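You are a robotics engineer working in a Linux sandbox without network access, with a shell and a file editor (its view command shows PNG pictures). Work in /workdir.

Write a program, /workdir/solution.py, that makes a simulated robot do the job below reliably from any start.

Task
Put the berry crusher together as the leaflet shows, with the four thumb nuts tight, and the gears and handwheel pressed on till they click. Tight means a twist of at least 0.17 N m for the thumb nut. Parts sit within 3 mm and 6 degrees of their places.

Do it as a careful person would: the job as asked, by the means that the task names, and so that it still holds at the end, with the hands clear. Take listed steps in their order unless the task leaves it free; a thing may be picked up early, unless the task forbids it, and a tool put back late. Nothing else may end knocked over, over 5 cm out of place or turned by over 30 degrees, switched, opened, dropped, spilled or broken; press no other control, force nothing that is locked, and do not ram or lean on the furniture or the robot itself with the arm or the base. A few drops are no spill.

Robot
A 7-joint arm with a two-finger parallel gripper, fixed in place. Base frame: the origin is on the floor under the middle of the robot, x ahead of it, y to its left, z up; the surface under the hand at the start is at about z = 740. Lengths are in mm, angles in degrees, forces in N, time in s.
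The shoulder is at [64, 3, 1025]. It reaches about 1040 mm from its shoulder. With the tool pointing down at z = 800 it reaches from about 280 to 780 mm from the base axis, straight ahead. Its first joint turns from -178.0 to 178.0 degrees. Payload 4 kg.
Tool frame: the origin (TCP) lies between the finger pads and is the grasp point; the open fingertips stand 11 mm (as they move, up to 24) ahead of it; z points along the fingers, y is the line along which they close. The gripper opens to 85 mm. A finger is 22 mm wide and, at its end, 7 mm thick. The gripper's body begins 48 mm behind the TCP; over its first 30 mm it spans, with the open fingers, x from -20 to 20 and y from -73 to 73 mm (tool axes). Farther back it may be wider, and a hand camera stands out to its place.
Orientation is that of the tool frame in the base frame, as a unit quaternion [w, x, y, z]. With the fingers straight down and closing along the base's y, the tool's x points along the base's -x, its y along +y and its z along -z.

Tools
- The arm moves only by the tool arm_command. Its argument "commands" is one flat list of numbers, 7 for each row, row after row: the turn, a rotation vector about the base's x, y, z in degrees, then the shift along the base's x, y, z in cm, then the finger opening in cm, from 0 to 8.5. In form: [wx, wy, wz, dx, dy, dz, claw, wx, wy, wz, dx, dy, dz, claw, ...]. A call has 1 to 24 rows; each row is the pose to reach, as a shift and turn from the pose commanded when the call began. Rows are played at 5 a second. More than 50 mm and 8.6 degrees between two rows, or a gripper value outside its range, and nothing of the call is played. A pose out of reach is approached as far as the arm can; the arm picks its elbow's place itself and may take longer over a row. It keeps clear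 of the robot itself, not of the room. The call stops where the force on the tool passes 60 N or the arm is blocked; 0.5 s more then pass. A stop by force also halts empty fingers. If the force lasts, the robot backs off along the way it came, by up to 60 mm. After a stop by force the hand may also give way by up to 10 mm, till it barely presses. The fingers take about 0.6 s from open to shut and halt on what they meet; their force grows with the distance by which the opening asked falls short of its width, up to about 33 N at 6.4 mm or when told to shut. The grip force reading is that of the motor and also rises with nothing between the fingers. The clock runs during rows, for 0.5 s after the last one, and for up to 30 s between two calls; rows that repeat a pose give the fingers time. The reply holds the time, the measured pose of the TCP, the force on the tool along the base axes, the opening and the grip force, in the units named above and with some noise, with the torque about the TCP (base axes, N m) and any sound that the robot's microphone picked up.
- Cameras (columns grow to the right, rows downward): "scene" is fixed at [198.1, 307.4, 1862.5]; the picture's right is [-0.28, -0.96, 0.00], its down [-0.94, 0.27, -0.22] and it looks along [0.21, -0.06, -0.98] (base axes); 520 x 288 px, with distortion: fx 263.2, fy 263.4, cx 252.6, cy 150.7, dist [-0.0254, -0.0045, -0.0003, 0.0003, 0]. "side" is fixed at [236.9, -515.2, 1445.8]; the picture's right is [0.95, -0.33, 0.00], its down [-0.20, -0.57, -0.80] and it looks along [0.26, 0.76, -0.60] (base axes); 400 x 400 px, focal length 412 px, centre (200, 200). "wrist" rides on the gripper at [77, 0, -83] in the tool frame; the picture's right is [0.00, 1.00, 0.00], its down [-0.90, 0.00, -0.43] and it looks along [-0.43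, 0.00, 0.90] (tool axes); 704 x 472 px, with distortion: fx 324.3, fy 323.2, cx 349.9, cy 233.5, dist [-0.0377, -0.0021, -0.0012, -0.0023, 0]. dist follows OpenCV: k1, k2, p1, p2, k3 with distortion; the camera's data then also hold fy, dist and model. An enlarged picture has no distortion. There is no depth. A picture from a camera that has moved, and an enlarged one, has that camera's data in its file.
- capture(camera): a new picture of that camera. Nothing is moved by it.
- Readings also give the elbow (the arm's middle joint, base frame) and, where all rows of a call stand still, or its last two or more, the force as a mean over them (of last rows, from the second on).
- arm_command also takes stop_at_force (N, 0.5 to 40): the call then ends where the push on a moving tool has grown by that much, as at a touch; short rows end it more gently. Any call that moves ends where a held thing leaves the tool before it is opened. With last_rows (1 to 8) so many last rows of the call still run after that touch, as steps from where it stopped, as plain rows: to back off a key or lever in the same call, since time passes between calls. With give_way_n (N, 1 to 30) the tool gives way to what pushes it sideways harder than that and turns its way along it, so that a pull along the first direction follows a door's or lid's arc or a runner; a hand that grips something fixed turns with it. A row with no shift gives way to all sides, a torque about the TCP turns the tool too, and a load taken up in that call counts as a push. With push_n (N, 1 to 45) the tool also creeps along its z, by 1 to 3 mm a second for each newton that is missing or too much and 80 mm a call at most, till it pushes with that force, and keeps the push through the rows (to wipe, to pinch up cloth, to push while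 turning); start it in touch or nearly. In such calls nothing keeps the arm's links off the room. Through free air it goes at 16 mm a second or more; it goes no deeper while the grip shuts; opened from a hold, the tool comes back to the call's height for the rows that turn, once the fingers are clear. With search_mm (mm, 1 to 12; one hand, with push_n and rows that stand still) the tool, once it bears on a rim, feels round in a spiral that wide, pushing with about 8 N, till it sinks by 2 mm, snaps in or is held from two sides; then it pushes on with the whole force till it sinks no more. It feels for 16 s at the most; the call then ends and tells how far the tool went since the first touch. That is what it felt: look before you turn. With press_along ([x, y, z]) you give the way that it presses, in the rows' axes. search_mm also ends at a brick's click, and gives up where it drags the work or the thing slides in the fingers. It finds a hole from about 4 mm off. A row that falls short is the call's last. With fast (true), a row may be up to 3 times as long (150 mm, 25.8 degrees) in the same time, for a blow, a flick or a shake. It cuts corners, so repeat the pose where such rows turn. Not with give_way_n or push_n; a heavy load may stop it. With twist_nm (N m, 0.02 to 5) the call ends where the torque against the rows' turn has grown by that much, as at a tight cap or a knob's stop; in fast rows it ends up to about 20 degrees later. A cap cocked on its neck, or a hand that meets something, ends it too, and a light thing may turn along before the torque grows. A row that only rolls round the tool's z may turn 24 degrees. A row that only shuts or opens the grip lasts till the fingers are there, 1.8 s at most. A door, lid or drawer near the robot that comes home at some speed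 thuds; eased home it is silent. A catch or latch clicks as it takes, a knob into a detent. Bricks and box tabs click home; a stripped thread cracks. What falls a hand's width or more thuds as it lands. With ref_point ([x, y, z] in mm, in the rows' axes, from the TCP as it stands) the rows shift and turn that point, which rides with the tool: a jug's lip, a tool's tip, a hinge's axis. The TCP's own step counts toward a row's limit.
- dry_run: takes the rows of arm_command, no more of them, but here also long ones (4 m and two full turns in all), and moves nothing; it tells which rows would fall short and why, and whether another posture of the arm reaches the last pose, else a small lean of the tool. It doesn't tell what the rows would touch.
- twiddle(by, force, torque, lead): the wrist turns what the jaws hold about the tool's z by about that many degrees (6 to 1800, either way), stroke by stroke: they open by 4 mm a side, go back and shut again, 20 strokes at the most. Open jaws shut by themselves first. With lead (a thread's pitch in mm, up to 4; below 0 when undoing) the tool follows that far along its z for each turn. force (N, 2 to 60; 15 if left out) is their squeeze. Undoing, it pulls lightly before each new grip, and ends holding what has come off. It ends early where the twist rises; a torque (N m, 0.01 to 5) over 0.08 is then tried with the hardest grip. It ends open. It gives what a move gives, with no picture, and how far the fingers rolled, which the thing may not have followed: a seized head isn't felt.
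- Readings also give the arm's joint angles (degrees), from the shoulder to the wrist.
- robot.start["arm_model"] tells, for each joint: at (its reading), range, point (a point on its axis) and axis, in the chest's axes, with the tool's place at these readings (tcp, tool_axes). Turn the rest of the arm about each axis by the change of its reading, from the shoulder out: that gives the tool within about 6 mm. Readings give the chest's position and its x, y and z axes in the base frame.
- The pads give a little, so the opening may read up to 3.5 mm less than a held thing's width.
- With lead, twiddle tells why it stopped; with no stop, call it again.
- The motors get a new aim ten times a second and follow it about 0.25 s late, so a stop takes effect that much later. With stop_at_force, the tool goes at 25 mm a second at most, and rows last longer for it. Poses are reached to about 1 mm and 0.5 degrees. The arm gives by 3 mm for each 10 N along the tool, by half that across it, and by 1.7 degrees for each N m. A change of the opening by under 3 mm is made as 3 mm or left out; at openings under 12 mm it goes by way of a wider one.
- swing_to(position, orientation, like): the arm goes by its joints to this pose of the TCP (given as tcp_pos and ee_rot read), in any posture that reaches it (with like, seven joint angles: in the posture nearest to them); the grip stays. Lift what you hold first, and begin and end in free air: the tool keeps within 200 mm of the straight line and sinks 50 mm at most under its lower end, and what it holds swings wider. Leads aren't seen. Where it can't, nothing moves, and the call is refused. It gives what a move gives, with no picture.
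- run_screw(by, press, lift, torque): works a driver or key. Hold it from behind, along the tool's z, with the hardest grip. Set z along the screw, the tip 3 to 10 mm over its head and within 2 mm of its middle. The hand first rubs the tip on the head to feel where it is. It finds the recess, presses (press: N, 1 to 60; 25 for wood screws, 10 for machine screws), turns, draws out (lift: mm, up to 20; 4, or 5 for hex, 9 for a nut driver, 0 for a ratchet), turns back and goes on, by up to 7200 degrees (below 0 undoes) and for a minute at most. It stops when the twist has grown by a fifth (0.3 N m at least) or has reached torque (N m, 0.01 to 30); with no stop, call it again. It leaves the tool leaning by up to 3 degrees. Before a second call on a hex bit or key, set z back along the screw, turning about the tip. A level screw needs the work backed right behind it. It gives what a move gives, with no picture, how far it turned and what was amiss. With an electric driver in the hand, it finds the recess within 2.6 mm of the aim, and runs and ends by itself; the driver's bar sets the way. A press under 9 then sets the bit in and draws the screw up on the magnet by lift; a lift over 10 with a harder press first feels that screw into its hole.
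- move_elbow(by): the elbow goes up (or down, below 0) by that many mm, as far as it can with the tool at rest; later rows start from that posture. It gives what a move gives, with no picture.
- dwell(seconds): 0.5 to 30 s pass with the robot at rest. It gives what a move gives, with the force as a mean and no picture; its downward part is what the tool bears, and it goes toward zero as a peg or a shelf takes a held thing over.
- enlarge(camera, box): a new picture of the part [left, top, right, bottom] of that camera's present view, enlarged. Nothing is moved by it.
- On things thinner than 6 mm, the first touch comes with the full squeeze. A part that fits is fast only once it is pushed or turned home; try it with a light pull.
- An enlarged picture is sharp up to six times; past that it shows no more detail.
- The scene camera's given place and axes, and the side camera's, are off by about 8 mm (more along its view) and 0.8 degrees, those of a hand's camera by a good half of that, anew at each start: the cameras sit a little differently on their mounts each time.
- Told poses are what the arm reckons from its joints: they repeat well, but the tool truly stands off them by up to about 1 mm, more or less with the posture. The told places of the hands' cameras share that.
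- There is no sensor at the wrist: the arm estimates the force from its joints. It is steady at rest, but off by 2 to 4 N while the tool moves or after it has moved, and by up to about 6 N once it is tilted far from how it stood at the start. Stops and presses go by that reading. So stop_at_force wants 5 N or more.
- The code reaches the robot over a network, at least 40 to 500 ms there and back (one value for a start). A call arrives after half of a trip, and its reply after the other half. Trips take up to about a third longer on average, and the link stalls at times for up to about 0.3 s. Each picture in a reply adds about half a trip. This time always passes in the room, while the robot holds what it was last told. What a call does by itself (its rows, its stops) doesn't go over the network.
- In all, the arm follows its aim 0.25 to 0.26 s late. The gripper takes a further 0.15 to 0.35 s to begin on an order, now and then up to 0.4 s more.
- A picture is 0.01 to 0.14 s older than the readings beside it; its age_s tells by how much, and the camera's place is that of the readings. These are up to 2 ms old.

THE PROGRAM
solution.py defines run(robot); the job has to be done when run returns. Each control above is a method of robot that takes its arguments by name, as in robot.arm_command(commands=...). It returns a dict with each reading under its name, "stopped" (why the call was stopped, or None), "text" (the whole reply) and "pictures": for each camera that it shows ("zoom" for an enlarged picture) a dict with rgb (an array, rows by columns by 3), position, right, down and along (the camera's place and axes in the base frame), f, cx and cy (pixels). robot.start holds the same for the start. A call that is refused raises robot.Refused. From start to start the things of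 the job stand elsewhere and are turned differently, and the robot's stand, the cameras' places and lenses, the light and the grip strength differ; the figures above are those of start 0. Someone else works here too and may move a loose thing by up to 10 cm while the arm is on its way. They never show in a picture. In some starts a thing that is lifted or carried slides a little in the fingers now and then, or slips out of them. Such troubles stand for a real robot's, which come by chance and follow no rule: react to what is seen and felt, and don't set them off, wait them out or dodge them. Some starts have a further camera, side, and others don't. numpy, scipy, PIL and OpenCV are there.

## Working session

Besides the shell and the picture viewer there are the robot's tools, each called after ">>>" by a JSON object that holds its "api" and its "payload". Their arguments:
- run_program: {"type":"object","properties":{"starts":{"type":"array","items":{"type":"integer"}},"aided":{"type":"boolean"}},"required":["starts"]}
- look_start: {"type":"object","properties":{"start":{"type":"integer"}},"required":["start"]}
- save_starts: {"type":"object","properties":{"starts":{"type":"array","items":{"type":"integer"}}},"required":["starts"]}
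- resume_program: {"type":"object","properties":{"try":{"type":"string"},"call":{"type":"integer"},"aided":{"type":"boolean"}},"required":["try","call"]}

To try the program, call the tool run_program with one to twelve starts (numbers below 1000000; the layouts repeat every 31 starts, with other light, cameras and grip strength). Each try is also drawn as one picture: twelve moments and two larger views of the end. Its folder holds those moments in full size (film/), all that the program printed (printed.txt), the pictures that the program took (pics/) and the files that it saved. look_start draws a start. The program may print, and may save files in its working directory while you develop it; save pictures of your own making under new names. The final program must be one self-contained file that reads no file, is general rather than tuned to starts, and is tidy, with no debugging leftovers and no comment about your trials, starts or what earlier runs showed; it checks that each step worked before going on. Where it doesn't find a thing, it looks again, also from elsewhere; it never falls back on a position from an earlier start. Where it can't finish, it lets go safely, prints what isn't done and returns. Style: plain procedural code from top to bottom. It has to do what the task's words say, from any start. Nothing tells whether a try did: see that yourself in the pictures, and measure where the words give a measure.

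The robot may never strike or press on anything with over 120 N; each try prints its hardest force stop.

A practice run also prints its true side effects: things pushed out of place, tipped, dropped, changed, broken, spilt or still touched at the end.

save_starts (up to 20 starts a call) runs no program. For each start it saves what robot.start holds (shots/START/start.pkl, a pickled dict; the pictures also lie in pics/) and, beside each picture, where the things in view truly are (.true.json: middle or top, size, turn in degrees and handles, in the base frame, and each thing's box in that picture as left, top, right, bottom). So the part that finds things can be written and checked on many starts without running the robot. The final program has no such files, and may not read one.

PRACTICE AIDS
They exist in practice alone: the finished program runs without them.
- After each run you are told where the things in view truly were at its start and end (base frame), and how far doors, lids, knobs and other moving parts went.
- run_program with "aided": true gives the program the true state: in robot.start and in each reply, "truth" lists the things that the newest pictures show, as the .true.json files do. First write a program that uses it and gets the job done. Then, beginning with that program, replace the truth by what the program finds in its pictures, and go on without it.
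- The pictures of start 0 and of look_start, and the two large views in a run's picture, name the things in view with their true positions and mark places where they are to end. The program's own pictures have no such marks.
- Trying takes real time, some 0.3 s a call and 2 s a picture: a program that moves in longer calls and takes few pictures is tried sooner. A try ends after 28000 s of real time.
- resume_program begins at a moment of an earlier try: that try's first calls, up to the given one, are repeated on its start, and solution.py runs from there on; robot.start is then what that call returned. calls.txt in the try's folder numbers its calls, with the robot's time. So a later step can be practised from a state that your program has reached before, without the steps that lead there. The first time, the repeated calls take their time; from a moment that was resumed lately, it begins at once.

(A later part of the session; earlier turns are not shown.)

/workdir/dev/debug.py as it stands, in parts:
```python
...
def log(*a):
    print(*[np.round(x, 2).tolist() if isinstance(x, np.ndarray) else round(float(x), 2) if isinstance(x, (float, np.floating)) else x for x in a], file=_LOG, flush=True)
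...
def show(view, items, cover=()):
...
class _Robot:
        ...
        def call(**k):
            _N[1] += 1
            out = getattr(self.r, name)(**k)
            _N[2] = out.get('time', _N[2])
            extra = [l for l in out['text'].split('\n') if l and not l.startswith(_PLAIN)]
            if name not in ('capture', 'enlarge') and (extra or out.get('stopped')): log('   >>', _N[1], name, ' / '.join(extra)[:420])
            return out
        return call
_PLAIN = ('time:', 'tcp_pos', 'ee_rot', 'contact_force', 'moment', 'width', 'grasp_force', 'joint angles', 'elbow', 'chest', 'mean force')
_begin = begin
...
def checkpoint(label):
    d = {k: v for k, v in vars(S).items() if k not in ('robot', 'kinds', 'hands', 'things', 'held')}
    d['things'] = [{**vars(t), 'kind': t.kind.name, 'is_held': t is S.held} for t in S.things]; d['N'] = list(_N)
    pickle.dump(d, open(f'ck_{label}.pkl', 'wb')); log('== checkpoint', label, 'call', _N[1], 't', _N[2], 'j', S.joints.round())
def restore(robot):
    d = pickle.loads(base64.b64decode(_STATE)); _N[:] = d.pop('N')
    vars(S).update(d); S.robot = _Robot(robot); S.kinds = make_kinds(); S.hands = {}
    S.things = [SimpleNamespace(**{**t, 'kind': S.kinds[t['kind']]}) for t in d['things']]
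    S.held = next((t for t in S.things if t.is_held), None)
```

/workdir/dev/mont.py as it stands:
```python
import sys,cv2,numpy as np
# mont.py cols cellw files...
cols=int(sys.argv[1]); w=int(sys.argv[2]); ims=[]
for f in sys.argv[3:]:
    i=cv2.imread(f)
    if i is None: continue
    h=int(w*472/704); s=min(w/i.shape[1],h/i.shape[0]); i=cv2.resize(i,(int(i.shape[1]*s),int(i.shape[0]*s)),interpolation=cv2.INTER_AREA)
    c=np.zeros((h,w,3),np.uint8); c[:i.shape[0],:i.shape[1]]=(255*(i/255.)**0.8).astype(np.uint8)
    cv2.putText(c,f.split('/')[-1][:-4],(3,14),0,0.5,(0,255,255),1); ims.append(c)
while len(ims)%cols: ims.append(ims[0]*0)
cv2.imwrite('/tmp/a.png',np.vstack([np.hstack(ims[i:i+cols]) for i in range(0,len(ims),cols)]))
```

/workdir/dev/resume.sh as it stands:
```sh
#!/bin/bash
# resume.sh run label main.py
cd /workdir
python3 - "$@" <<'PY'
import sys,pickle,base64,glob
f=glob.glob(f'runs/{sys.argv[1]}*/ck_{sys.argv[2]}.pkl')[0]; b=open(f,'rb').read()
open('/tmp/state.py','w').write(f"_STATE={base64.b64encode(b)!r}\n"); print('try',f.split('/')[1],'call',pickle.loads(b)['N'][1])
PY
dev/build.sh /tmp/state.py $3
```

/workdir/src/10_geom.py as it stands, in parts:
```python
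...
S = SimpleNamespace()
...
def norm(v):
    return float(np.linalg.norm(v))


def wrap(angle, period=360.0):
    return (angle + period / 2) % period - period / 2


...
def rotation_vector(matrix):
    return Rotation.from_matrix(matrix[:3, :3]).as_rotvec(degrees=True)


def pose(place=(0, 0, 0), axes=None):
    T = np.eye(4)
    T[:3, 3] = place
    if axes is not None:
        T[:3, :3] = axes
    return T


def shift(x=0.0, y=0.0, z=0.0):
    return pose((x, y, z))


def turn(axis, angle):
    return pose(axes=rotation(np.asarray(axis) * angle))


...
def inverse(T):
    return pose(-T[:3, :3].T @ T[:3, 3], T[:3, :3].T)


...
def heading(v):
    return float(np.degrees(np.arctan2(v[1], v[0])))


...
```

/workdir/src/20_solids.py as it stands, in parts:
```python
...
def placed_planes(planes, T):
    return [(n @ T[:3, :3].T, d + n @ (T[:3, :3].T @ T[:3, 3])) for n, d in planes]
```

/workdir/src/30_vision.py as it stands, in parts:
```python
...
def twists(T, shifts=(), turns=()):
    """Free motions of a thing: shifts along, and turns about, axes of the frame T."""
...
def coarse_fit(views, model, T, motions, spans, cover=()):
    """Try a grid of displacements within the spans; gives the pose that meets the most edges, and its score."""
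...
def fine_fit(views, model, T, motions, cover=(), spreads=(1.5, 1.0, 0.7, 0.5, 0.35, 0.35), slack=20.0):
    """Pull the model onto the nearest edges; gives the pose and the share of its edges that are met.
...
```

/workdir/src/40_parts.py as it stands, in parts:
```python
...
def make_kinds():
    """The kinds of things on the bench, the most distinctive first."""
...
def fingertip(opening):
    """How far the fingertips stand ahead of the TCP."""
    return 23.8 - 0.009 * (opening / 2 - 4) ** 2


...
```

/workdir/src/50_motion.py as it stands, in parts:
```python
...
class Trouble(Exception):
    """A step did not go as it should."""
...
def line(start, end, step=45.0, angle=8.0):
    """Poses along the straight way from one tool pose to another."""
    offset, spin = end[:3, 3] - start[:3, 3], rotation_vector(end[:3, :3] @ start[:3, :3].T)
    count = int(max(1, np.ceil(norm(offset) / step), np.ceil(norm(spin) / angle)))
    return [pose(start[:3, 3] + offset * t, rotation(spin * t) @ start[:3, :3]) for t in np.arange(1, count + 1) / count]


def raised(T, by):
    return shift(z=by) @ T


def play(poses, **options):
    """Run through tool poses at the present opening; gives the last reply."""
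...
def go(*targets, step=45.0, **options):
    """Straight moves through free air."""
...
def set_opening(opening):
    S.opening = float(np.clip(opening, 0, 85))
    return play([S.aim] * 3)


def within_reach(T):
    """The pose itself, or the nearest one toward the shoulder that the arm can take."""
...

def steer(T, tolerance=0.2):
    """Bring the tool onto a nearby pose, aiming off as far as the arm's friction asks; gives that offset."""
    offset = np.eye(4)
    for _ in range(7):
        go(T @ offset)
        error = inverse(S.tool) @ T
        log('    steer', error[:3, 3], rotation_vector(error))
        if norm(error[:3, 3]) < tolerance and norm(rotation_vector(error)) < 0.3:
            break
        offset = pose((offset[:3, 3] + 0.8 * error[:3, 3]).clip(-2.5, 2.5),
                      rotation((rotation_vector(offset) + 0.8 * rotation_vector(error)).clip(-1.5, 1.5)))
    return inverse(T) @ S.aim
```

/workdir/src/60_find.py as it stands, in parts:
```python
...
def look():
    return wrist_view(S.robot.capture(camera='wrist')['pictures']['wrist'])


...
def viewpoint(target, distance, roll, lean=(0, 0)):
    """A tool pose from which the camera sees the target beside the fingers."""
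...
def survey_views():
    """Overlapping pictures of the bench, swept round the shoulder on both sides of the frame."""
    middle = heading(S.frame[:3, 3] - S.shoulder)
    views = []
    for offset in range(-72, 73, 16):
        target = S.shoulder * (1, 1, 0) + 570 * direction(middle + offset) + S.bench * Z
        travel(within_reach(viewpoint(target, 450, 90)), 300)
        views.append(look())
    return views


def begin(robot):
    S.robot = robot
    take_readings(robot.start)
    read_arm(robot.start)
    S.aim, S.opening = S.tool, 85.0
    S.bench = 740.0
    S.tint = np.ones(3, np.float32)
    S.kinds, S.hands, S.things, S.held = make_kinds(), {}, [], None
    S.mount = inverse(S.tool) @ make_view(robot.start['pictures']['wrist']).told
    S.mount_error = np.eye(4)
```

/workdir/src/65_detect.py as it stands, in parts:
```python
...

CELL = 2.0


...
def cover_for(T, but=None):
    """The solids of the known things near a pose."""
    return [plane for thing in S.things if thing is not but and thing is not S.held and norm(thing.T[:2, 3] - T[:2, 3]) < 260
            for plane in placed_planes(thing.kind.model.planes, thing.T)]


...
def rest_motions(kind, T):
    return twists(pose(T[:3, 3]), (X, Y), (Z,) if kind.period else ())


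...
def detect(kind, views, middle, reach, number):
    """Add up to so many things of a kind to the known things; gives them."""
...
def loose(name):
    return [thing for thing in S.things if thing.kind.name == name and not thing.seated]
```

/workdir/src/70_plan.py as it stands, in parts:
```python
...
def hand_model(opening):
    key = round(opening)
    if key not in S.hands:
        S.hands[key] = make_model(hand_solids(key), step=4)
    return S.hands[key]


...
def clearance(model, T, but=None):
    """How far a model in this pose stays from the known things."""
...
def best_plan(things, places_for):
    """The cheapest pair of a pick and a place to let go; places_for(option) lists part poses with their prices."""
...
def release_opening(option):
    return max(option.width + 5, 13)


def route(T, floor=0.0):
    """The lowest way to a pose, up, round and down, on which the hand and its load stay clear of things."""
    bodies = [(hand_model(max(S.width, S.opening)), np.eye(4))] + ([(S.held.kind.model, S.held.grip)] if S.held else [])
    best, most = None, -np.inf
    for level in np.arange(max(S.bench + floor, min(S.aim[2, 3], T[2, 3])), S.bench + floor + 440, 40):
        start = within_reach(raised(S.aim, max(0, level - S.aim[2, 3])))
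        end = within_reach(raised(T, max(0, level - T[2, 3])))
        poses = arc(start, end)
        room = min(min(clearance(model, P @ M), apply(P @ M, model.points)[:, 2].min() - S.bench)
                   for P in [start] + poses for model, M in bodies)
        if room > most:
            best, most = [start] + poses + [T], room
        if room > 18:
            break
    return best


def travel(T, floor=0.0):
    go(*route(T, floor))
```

```bash
cd /workdir; sed -n '/checkpoint survey/,$p' runs/008_start0/log.txt | cut -c1-330; tail -3 runs/008_start0/calls.txt | cut -c1-200; python3 dev/mont.py 3 560 runs/008_start0/s02[0-5].jpg
```

```text
== checkpoint survey call 42 t 64.3 j [104.0, 39.0, -19.0, 43.0, 12.0, 99.0, 84.0]
   >> 43 move_elbow out of reach, approached as far as the arm can: row 1
[103.9, 39.2, -18.8, 43.2, 11.7, 99.2, 83.8]
PLAN pan 0 21.5 0.0
   >> 44 arm_command joints allow a turn about the tool's z of: [10.0, -100.0]
   >> 45 arm_command joints allow a turn about the tool's z of: [280.0, -100.0]
   >> 46 arm_command joints allow a turn about the tool's z of: [280.0, -100.0]
   view 20 call 47
  refit pan [2.64, 1.28, -0.02] 0.45 z -0.02 met 0.76
   >> 48 arm_command joints allow a turn about the tool's z of: [280.0, -100.0]
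   >> 49 arm_command joints allow a turn about the tool's z of: [280.0, -100.0]
   view 21 call 50
  refit pan [0.29, -0.18, -0.1] 0.03 z -0.12 met 0.46
  at grasp [-0.1, 0.02, 0.15] [-0.13, -0.09, -0.19] [-2.3, -0.3, 0.6]
   >> 51 arm_command joints allow a turn about the tool's z of: [280.0, -100.0]
  closed 0.0 24.1 [-2.4, -0.3, 0.5]
   view 22 call 52
  grip [-0.07, 0.15, -0.02] [-0.02, 0.13, -0.12] 0.21
  grip [-5.88, 0.13, -1.29] [0.08, 10.12, 0.06] 0.22
   >> 53 arm_command joints allow a turn about the tool's z of: [280.0, -100.0]
  lifted 0.0 [-1.6, -1.0, -1.3] [0.23, -0.15, -0.14]
   view 23 call 54
  grip [0.04, 0.16, -0.03] [-0.26, 0.17, -0.36] 0.15
  grip [-5.43, 0.2, -5.53] [0.1, 1.86, -0.0] 0.24
   >> 55 arm_command joints allow a turn about the tool's z of: [180.0, -200.0]
   >> 56 arm_command joints allow a turn about the tool's z of: [120.0, -280.0]
   view 24 call 57
  grip [-0.04, -0.08, -0.01] [-0.04, 0.34, 0.01] 0.2
  grip [-2.53, 0.23, -4.76] [-0.06, 12.22, -0.39] 0.3
  frame [0.02, 0.51, 0.09] 0.02 0.8
   >> 58 arm_command joints allow a turn about the tool's z of: [120.0, -270.0]
   view 25 call 59
  grip [-0.04, 0.16, -0.03] [0.06, 0.27, -0.09] 0.28
  grip [1.07, 0.25, -8.21] [0.01, 9.34, 0.05] 0.36
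  frame [0.02, 0.32, 0.03] -0.0 0.81
   >> 60 arm_command joints allow a turn about the tool's z of: [120.0, -270.0]
    steer [-0.24, 0.08, 1.1] [-0.22, 0.01, -0.21]
   >> 61 arm_command joints allow a turn about the tool's z of: [120.0, -270.0]
    steer [0.34, -0.29, -0.38] [-0.18, 0.11, -0.22]
   >> 62 arm_command joints allow a turn about the tool's z of: [120.0, -270.0]
    steer [0.35, -0.14, -0.37] [0.37, -0.24, 0.07]
   >> 63 arm_command joints allow a turn about the tool's z of: [120.0, -270.0]
    steer [-0.49, -0.07, 0.0] [-0.14, -0.02, 0.19]
   >> 64 arm_command joints allow a turn about the tool's z of: [120.0, -270.0]
    steer [-0.49, -0.07, 0.0] [-0.14, -0.02, 0.19]
   >> 65 arm_command joints allow a turn about the tool's z of: [120.0, -270.0]
    steer [1.38, 0.6, 0.56] [0.17, -0.19, -0.36]
   >> 66 arm_command joints allow a turn about the tool's z of: [120.0, -270.0]
    steer [-0.74, 0.22, 0.13] [-0.14, -0.02, 0.19]
   >> 67 arm_command joints allow a turn about the tool's z of: [130.0, -270.0]
   >> 68 arm_command joints allow a turn about the tool's z of: [130.0, -270.0] / stopped in row 4: the force on the tool changed by as much as was asked; the commanded pose now lies on the row's line, as far along as the tool got
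  lowered [-0.33, 0.55, 16.11] [-1.7, 1.0, 2.0] stopped in row 4: the force on the tool changed by as much as was asked; the commanded pose now lies on the row's line, as far along as the tool got
   >> 69 arm_command joints allow a turn about the tool's z of: [130.0, -270.0]
   >> 70 arm_command joints allow a turn about the tool's z of: [120.0, -270.0]
   view 26 call 71
  refit pan [3.19, -0.51, -0.17] 0.48 z 20.71 met 0.57
  seated at [2.59, 2.84, 20.71]
== checkpoint pan call 71 t 135.5 j [30.0, 61.0, 15.0, 52.0, -33.0, 84.0, -59.0]
PLAN bearing 0 36.8 0.0
   >> 72 arm_command joints allow a turn about the tool's z of: [120.0, -270.0]
   >> 73 arm_command joints allow a turn about the tool's z of: [210.0, -180.0]
   >> 74 arm_command joints allow a turn about the tool's z of: [310.0, -110.0]
   view 27 call 75
  refit bearing [0.3, -1.28, 0.1] 0.18 z 0.1 met 0.82
   >> 76 arm_command joints allow a turn about the tool's z of: [320.0, -120.0]
   >> 77 arm_command joints allow a turn about the tool's z of: [320.0, -120.0]
   view 28 call 78
  refit bearing [-0.03, -0.03, 0.11] -0.11 z 0.22 met 0.85
  at grasp [0.5, 1.45, -0.73] [0.09, 0.45, 0.01] [-1.5, 0.3, -0.1]
   >> 79 arm_command joints allow a turn about the tool's z of: [320.0, -120.0]
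  closed 20.8 33.0 [-1.0, 0.4, 0.0]
   view 29 call 80
  grip [-0.15, -0.87, 0.07] [0.03, -0.21, -0.69] 0.83
  grip [4.91, -0.29, -4.73] [-0.11, 3.4, -0.2] 0.6
   >> 81 arm_command joints allow a turn about the tool's z of: [310.0, -110.0]
  lifted 20.8 [-0.5, -1.2, -1.8] [0.36, -0.02, -0.01]
   view 30 call 82
  grip [-0.13, -0.23, -0.03] [-0.04, 0.19, 0.0] 0.8
  grip [-0.3, -0.25, 0.16] [-0.03, 0.2, 0.04] 0.81
   >> 83 arm_command joints allow a turn about the tool's z of: [220.0, -190.0]
   >> 84 arm_command joints allow a turn about the tool's z of: [220.0, -190.0]
   view 31 call 85
  grip [0.74, 0.08, 0.57] [0.12, -1.21, -0.04] 0.72
  grip [0.01, 0.05, 2.49] [0.05, 0.05, -0.05] 0.88
  frame [0.05, 0.33, 0.44] 0.07 0.72
   >> 86 arm_command joints allow a turn about the tool's z of: [220.0, -190.0]
   view 32 call 87
  grip [-0.04, 0.04, 0.03] [0.11, -0.01, 0.29] 0.84
  grip [-0.31, 0.03, 0.33] [0.1, -0.12, 0.28] 0.84
  frame [0.15, 0.22, 0.39] 0.05 0.74
   >> 88 arm_command joints allow a turn about the tool's z of: [220.0, -190.0]
    steer [0.45, -0.49, -0.45] [0.19, 0.59, -0.28]
   >> 89 arm_command joints allow a turn about the tool's z of: [230.0, -190.0]
    steer [0.25, -0.27, 0.26] [0.01, 0.14, 0.19]
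   >> 90 arm_command joints allow a turn about the tool's z of: [230.0, -190.0]
    steer [0.32, -0.34, -0.04] [0.01, 0.14, 0.19]
   >> 91 arm_command joints allow a turn about the tool's z of: [230.0, -190.0]
    steer [0.17, -0.2, -0.24] [0.01, 0.14, -0.28]
   >> 92 arm_command joints allow a turn about the tool's z of: [230.0, -190.0]
    steer [-0.1, 0.65, 0.37] [0.16, -0.54, -0.28]
   >> 93 arm_command joints allow a turn about the tool's z of: [230.0, -190.0]
    steer [-0.11, -0.48, 0.26] [-0.1, 0.09, 0.23]
   >> 94 arm_command joints allow a turn about the tool's z of: [230.0, -190.0]
    steer [-0.1, -0.2, 0.37] [-0.1, 0.09, 0.23]
   >> 95 arm_command joints allow a turn about the tool's z of: [230.0, -200.0]
  lowered [-0.08, 0.11, 0.06] [-2.4, -0.6, 0.5] None
   >> 96 arm_command joints allow a turn about the tool's z of: [230.0, -200.0]
   >> 97 arm_command joints allow a turn about the tool's z of: [220.0, -190.0]
   view 33 call 98
  refit bearing [-0.2, -0.0, -0.19] -0.34 z 70.26 met 0.9
  seated at [67.85, 21.7, 70.26]
== checkpoint b1 call 98 t 173.7 j [34.0, 43.0, 7.0, 73.0, -5.0, 65.0, 18.0]
PLAN bearing 0 36.8 0.0
   >> 99 arm_command joints allow a turn about the tool's z of: [220.0, -190.0]
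   >> 100 arm_command joints allow a turn about the tool's z of: [210.0, -220.0]
   view 34 call 101
  refit bearing [0.98, -1.32, -0.09] -0.43 z -0.09 met 0.91
   >> 102 arm_command joints allow a turn about the tool's z of: [210.0, -230.0]
   >> 103 arm_command joints allow a turn about the tool's z of: [210.0, -230.0]
   view 35 call 104
  refit bearing [-0.07, -0.17, 0.37] -0.0 z 0.29 met 0.87
  at grasp [0.89, -0.23, -0.61] [-0.04, 0.51, -0.18] [-1.5, -1.5, 0.0]
   >> 105 arm_command joints allow a turn about the tool's z of: [210.0, -230.0]
  closed 21.3 32.5 [-1.3, -1.1, 0.2]
   view 36 call 106
  grip [-0.09, 0.04, 0.07] [0.13, 0.02, 0.15] 0.83
  grip [-0.16, 0.05, 0.14] [0.03, -0.04, 0.08] 0.84
   >> 107 arm_command joints allow a turn about the tool's z of: [210.0, -230.0]
  lifted 21.3 [-1.1, -0.2, -1.8] [0.05, -0.19, -0.16]
   view 37 call 108
  grip [0.02, -0.24, 0.08] [-0.08, -0.07, -0.19] 0.79
  grip [-0.17, -0.26, 0.3] [-0.07, -0.13, -0.16] 0.8
   >> 109 arm_command joints allow a turn about the tool's z of: [220.0, -220.0]
   view 38 call 110
  grip [-0.12, 0.06, -0.01] [-0.11, 0.23, 0.04] 0.79
  grip [-0.51, 0.07, 0.41] [-0.12, 0.23, 0.04] 0.78
  frame [-0.1, 0.12, 0.21] 0.03 0.75
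   >> 111 arm_command joints allow a turn about the tool's z of: [220.0, -220.0]
   view 39 call 112
  grip [-0.14, 0.15, -0.04] [-0.08, 0.17, 0.07] 0.83
  grip [-0.42, 0.16, 0.26] [-0.1, 0.12, 0.06] 0.81
  frame [0.1, 0.06, 0.18] 0.03 0.73
   >> 113 arm_command joints allow a turn about the tool's z of: [220.0, -220.0]
    steer [0.75, -0.6, -0.21] [0.26, 0.17, -0.15]
   >> 114 arm_command joints allow a turn about the tool's z of: [220.0, -220.0]
    steer [0.12, -0.1, 0.01] [-0.19, 0.35, -0.14]
   >> 115 arm_command joints allow a turn about the tool's z of: [220.0, -220.0]
    steer [0.11, -0.1, -0.19] [0.26, 0.17, -0.15]
   >> 116 arm_command joints allow a turn about the tool's z of: [220.0, -220.0]
    steer [0.19, -0.17, 0.61] [-0.03, -0.33, -0.14]
   >> 117 arm_command joints allow a turn about the tool's z of: [220.0, -220.0]
    steer [-0.31, -0.1, -0.29] [-0.06, 0.04, 0.26]
   >> 118 arm_command joints allow a turn about the tool's z of: [220.0, -220.0]
    steer [-0.24, -0.17, -0.39] [-0.06, 0.04, 0.26]
   >> 119 arm_command joints allow a turn about the tool's z of: [220.0, -220.0]
    steer [-0.23, -0.03, 0.21] [-0.06, 0.03, -0.25]
   >> 120 arm_command joints allow a turn about the tool's z of: [220.0, -220.0]
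  lowered [-0.4, -0.05, 0.91] [-1.3, -1.0, 0.4] None
   >> 121 arm_command joints allow a turn about the tool's z of: [220.0, -220.0]
   >> 122 arm_command joints allow a turn about the tool's z of: [220.0, -220.0]
   view 40 call 123
  refit bearing [0.19, 0.51, -0.33] -0.15 z 70.76 met 0.9
  seated at [-68.54, -21.04, 70.76]
== checkpoint b2 call 123 t 203.5 j [48.0, 36.0, 6.0, 88.0, -5.0, 58.0, 5.0]
121 201.9 s arm_command
122 203.5 s arm_command
123 203.6 s capture
```

View /tmp/a.png

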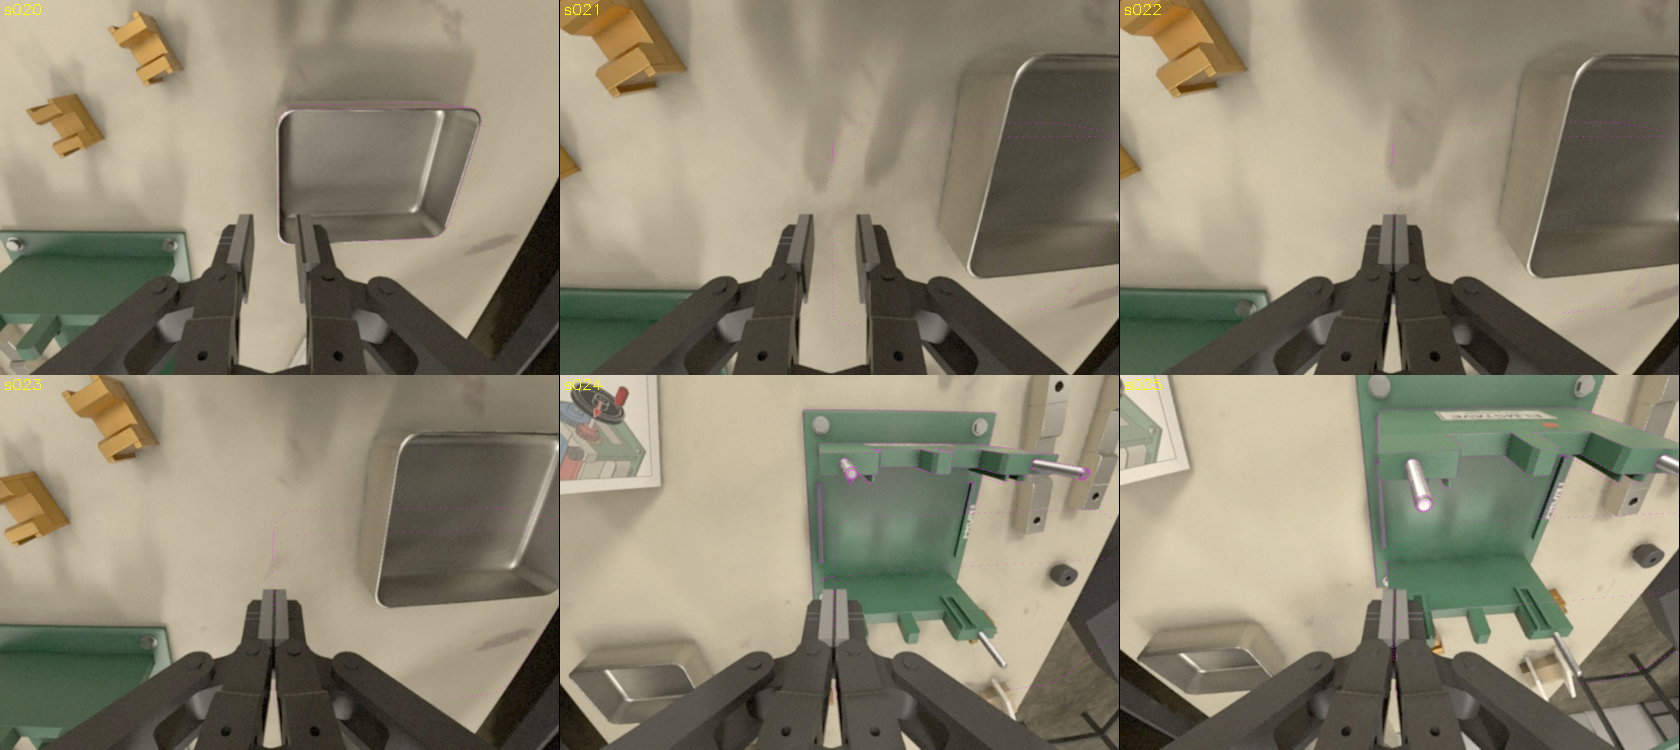

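```bash
cd /workdir
python3 - <<'EOF'
p='/workdir/src/50_motion.py'; s=open(p).read()
a=s.index("def steer(")
s=s[:a]+'''def creep(T, way, run, tolerance):
    """Come to a pose along a way in short steps, aiming off sideways as far as the arm's friction asks.

    Gives that offset.
    """
    offset = np.zeros(3)
    for _ in range(4):
        for left in np.linspace(run, 0, 4):
            P = pose(-way * left) @ T
            go(pose(offset) @ P)
            error = P[:3, 3] - S.tool[:3, 3]
            error -= way * (error @ way)
            log('    creep', round(left), error)
            if left:
                offset = (offset + 0.6 * error * (left < run)).clip(-2, 2)
        if norm(error) < tolerance:
            break
        offset = (offset + 0.6 * error).clip(-2, 2)
    return offset


'''
open(p,'w').write(s)
p='/workdir/dev/debug.py'; s=open(p).read()
s=s.replace("'chest', 'mean force')","'chest', 'mean force', 'joints allow')")
open(p,'w').write(s)
EOF
cat > src/75_handle.py <<'EOF'
# ---------------------------------------------------------------- taking and placing

def refit(thing, views, span):
    """Fit a thing at rest to new views, within span mm of where it was; tells whether the last view shows it."""
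    kind, cover = thing.kind, cover_for(thing.T, thing)
    motions = rest_motions(kind, thing.T)
    spin = min(kind.period / 2, 80 * span / abs(kind.model.points[:, :2]).max(), 2 * span)
    T = coarse_fit(views[-1:], kind.model, thing.T, motions, (span, span, spin)[:len(motions)], cover)[0]
    motions = np.vstack([twists(T, (Z,)), rest_motions(kind, T)])
    slack = (0.5, 9, 9, 9)[:len(motions)]
    T, met = fine_fit(views[-1:], kind.model, T, motions, cover, slack=slack)
    if met > PRESENT and len(views) > 1:
        T = fine_fit(views, kind.model, T, motions, cover, (0.7, 0.5, 0.35), slack)[0]
    log('  refit', kind.name, T[:3, 3] - thing.T[:3, 3], wrap(heading(T[:3, 0]) - heading(thing.T[:3, 0])), 'z', T[2, 3] - S.bench - kind.rest, 'met', met)
    show(views[-1], [(kind.model, T)], cover)
    if met > PRESENT:
        thing.T = T
    return met > PRESENT


def forget(thing):
    S.things = [other for other in S.things if other is not thing]
    S.lost_near = thing.T[:3, 3]


def pad_pose(tool):
    return tool @ shift(z=fingertip(S.width) - 8)


def watch_grip(view, slack=0.25):
    """Measure how the held part lies in the fingers, where it may have slid."""
    thing = S.held
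    model, before = thing.kind.model, view.tool @ thing.grip
    cover = cover_for(before)
    motions = twists(pad_pose(view.tool), (X, Y, Z), (X, Y, Z))
    T, met = fine_fit([view], model, before, motions, cover, slack=slack * np.array([1, 1, 1, 2, 3, 2]))
    slid = coarse_fit([view], model, before, motions[[0, 2, 4]], (7, 7, 10), cover)[0]
    slid = coarse_fit([view], model, slid, motions[[0, 2, 4]], (1.5, 2, 2), cover)[0]
    slid, met_slid = fine_fit([view], model, slid, motions, cover, slack=(3, 0.3, 3, 0.5, 4, 0.5))
    pads = pad_pose(view.tool)
    log('  grip', *[x for P, m in ((T, met), (slid, met_slid)) for D in [inverse(pads) @ P @ inverse(before) @ pads] for x in (D[:3, 3].round(1), rotation_vector(D).round(1), m, '|')])
    if met_slid > met + 0.08:
        T, met = slid, met_slid
    show(view, [(model, T)], cover)
    if S.width < thing.width - 4 or met < PRESENT - 0.1:
        raise Trouble(f'the {thing.kind.name} is not in the fingers as it should be')
    thing.T, thing.grip = T, inverse(view.tool) @ T


def frame_seen(views):
    """The frame's pose as these views show it, free of what the arm's posture adds."""
    cover = [p for thing in S.things[1:] if thing.seated for p in placed_planes(thing.kind.model.planes, thing.T)]
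    if S.held:
        views = [SimpleNamespace(**{**vars(v), 'cover': v.cover + placed_planes(S.held.kind.model.planes, v.tool @ S.held.grip)})
                 for v in views]
    motions = twists(raised(S.frame, 90), (X, Y, Z), (Z,))
    F, met = fine_fit(views, S.kinds['frame'].model, S.frame, motions, cover, slack=(1, 1, 1, 0.2))
    log('  frame', (inverse(S.frame) @ F)[:3, 3], heading(F[:3, 0]) - heading(S.frame[:3, 0]), met)
    show(views[-1], [(S.kinds['frame'].model, F)], cover)
    return F if met > 0.3 else S.frame


def take(option):
    """Go to a loose thing, look at it on the way down, grip it and lift it."""
    thing, planned = option.thing, option.thing.T
    views = []

    def target():
        return (thing.T if thing.kind.period > 90 else pose(thing.T[:3, 3], planned[:3, :3])) @ option.G

    def check(span):
        views.append(look())
        if not refit(thing, views, span):
            forget(thing)
            raise Trouble(f'the {thing.kind.name} is not where it was')

    travel(target() @ shift(z=-70), opening=option.opening)
    check(8)
    go(target() @ shift(z=-32))
    check(2)
    go(target(), step=6, stop_at_force=8)
    check(2)
    set_opening(0)
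    log('  closed', S.width, S.force, 'off', (inverse(S.tool) @ target())[:3, 3])
    drift = inverse(pad_pose(S.tool)) @ pad_pose(target())
    squared = shift(drift[0, 3], 0, drift[2, 3]) @ turn(Y, rotation_vector(drift)[1])
    thing.grip = pad_pose(np.eye(4)) @ squared @ inverse(pad_pose(target())) @ thing.T
    thing.width, S.held = option.width, thing
    watch_grip(look(), 0.5)
    go(raised(S.aim, 40), step=15)
    log('  lifted', S.width, S.force, S.moment)


def line_up(place, way, entry, tolerance):
    """Carry the held part to just before the entry to its place; gives the tool's pose at the place, and its aim."""
    def target(F):
        return F @ place @ inverse(S.held.grip)

    far, near = pose(-way * (entry + 32)), pose(-way * (entry + 12))
    travel(far @ target(S.frame))
    views = [look()]
    watch_grip(views[-1])
    go(near @ target(frame_seen(views)))
    views.append(look())
    watch_grip(views[-1])
    T = target(frame_seen(views))
    return T, pose(creep(pose(-way * (entry + 2)) @ T, way, 10, tolerance)) @ T


def advance(aim, force=8, step=3):
    """Go on to a pose till something is touched."""
    return play(line(S.aim, aim, step) + [aim], stop_at_force=force)


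def let_go(opening):
    thing = S.held
    thing.T = S.tool @ thing.grip
    set_opening(opening)
    S.held = None
    go(S.aim @ shift(z=-45), step=15)
    return thing


EOF
cat > src/80_steps.py <<'EOF'
# ---------------------------------------------------------------- the steps

def find_again(kind):
    """Look for a thing that is not where it was: first round about, then all over the bench."""
    if S.lost_near is not None:
        middle = np.array([*S.lost_near[:2], S.bench])
        views = []
        for roll, lean in ((90, (10, 0)), (40, (15, 10))):
            travel(within_reach(viewpoint(middle, 330, roll, lean)), 200, opening=85)
            views.append(look())
        S.lost_near = None
        if detect(kind, views, middle, 150, 1):
            return
    if not detect(kind, survey_views(), S.frame[:3, 3], 620, 1):
        raise Trouble(f'no {kind.name} was found on the bench')


def seat_check(thing, seat):
    """Measure a part that was let go against its seat."""
    view = look()
    F = frame_seen([view])
    model, cover = thing.kind.model, cover_for(thing.T, thing)
    T = F @ seat
    motions = twists(pose(T[:3, 3], F[:3, :3]), (X, Y, Z), (X, Y, Z))
    T = coarse_fit([view], model, T, motions[:3], (2, 2, 2), cover)[0]
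    T, met = fine_fit([view], model, T, motions, cover, slack=(2, 2, 1.5, 2, 2, 2))
    D = inverse(F @ seat) @ T
    log('  SEAT', thing.kind.name, D[:3, 3], rotation_vector(D), met)
    show(view, [(model, T)], cover)
    thing.T, thing.seated = S.frame @ seat, True


def put_in(name, seat, entry, axis=Z, spins=(0, 180), drop=0, tolerance=0.6):
    """Take a part and lower it into its seat; entry is how far over the seat it first meets the frame."""
    heights = np.arange(0, drop + 1, 2)

    def places_for(option):
        return [(raised(S.frame @ seat, up) @ turn(axis, spin), up / 4) for spin in spins for up in heights]

    for _ in range(5):
        try:
            while sum(thing.kind.name == name for thing in S.things) < S.kinds[name].number:
                find_again(S.kinds[name])
            option, place = best_plan(loose(name), places_for)
            log('PLAN', name, option.tilt, option.opening, option.cost, (inverse(S.frame) @ place @ option.G)[:3, 2:].T)
            take(option)
            place = inverse(S.frame) @ place
            place[:3, 3] = seat[:3, 3]
            T, aim = line_up(place, -Z, entry, tolerance)
            opening = release_opening(option)
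            up = next((up for up in np.arange(0, drop + 5) if clearance(hand_model(opening), raised(T, up)) > 1.5), None)
            advance(raised(aim, up))
            log('  lowered', up, S.frame[:3, :3].T @ (S.tool[:3, 3] - raised(T, up)[:3, 3]), S.force)
            watch_grip(look())
            seat_check(let_go(opening), place)
            return
        except Trouble as trouble:
            log('TROUBLE', trouble)
            if S.held:
                raise
            go(S.aim @ shift(z=-60))


EOF
python3 - <<'EOF'
p='/workdir/src/70_plan.py'; s=open(p).read()
s=s.replace('''def travel(T, floor=0.0):
    go(*route(T, floor))
''','''def travel(T, floor=0.0, opening=None):
    """Go to a pose by a clear way; the fingers take a new opening once the hand has risen."""
    poses = route(T, floor)
    if opening is not None and opening != S.opening:
        go(poses[0])
        S.opening = opening
    go(*poses)
''')
s=s.replace("hand_model(max(S.width, S.opening))","hand_model(S.width if S.held else 85)")
open(p,'w').write(s)
p='/workdir/src/65_detect.py'; s=open(p).read()
s=s.replace("CELL = 2.0\n","CELL, PRESENT = 2.0, 0.5\n")
open(p,'w').write(s)
p='/workdir/src/60_find.py'; s=open(p).read()
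s=s.replace("S.things, S.held = make_kinds(), {}, [], None","S.things, S.held, S.lost_near = make_kinds(), {}, [], None, None")
s=s.replace("450, 90)), 300)","450, 90)), 300, opening=85)")
open(p,'w').write(s)
EOF
cat > dev/t2.py <<'EOF'
def run(robot):
    restore(robot); S.lost_near=None
    put_in('pan',shift(0,0,5),92,tolerance=1); checkpoint('pan')
    for x in (-68,68):
        for y in (21.5,-21.5): put_in('bearing',shift(x,y,70),27,tolerance=0.45)
    checkpoint('bearings')
    put_in('blue roller',shift(0,21.5,89.5),19,X,range(-50,51,10)); checkpoint('blue')
    put_in('red roller',shift(0,-21.5,89.5),19,X,range(-60,61,5)); checkpoint('rollers')
    for y in (47.8,-47.8): put_in('guard',shift(0,y,56),41,drop=26)
    checkpoint('guards')
    for x in (-68,68): put_in('bar',shift(x,0,97),35,drop=12)
    checkpoint('bars')
EOF
dev/resume.sh 008 survey dev/t2.py
```

```text
try 008_start0 call 42
```

>>> {"api": "resume_program", "payload": {"try": "008_start0", "call": 42}}

```text
start 0: the program crashed; ended at 83 s after 12 calls; force stops 0; side effects: none; picture: runs/009_start0/film.png
truly, at the start (base frame, mm): juice pan middle [533.0, 604.0, 760.0], turned -42.0 degrees; bronze bearing middle [369.0, 552.0, 753.0], turned 73.0 degrees; bronze bearing middle [358.0, 471.0, 753.0], turned -113.0 degrees; bronze bearing middle [302.0, 331.0, 753.0], turned 164.0 degrees; bronze bearing middle [246.0, 504.0, 753.0], turned 152.0 degrees; splash guard middle [114.0, 387.0, 764.0], turned -16.0 degrees; clamp bar middle [410.0, 116.0, 751.0], turned 47.0 degrees; splash guard middle [127.0, 431.0, 764.0], turned -16.0 degrees; clamp bar middle [438.0, 180.0, 751.0], turned -125.0 degrees; red roller middle [580.0, 13.0, 759.0], turned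 34.0 degrees; blue roller middle [614.0, 126.0, 759.0], turned 40.0 degrees; hopper middle [335.0, 693.0, 784.0], turned -117.0 degrees; thumb nut middle [467.0, 21.0, 750.0], turned 47.0 degrees; thumb nut middle [288.0, 214.0, 750.0], turned 48.0 degrees; thumb nut middle [694.0, -99.0, 750.0], turned -7.0 degrees; thumb nut middle [558.0, -82.0, 750.0], turned -92.0 degrees
truly, at the end (base frame, mm): juice pan middle [555.0, 675.0, 760.0], turned -40.0 degrees; bronze bearing middle [369.0, 552.0, 753.0], turned 73.0 degrees; bronze bearing middle [358.0, 471.0, 753.0], turned -113.0 degrees; bronze bearing middle [302.0, 331.0, 753.0], turned 164.0 degrees; bronze bearing middle [246.0, 504.0, 753.0], turned 152.0 degrees; splash guard middle [114.0, 387.0, 764.0], turned -16.0 degrees; clamp bar middle [410.0, 116.0, 751.0], turned 47.0 degrees; splash guard middle [127.0, 431.0, 764.0], turned -16.0 degrees; clamp bar middle [438.0, 180.0, 751.0], turned -125.0 degrees; red roller middle [580.0, 13.0, 759.0], turned 34.0 degrees; blue roller middle [614.0, 126.0, 759.0], turned 40.0 degrees; hopper middle [335.0, 693.0, 784.0], turned -117.0 degrees; thumb nut middle [467.0, 21.0, 750.0], turned 47.0 degrees; thumb nut middle [288.0, 214.0, 750.0], turned 48.0 degrees; thumb nut middle [694.0, -99.0, 750.0], turned -7.0 degrees; thumb nut middle [558.0, -82.0, 750.0], turned -92.0 degrees
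Traceback (most recent call last):
  File "solution.py", line 1342, in run
    put_in('pan',shift(0,0,5),92,tolerance=1); checkpoint('pan')
    ~~~~~~^^^^^^^^^^^^^^^^^^^^^^^^^^^^^^^^^^^
  File "solution.py", line 1269, in put_in
    option, place = best_plan(loose(name), places_for)
    ^^^^^^^^^^^^^
TypeError: cannot unpack non-iterable NoneType object
```

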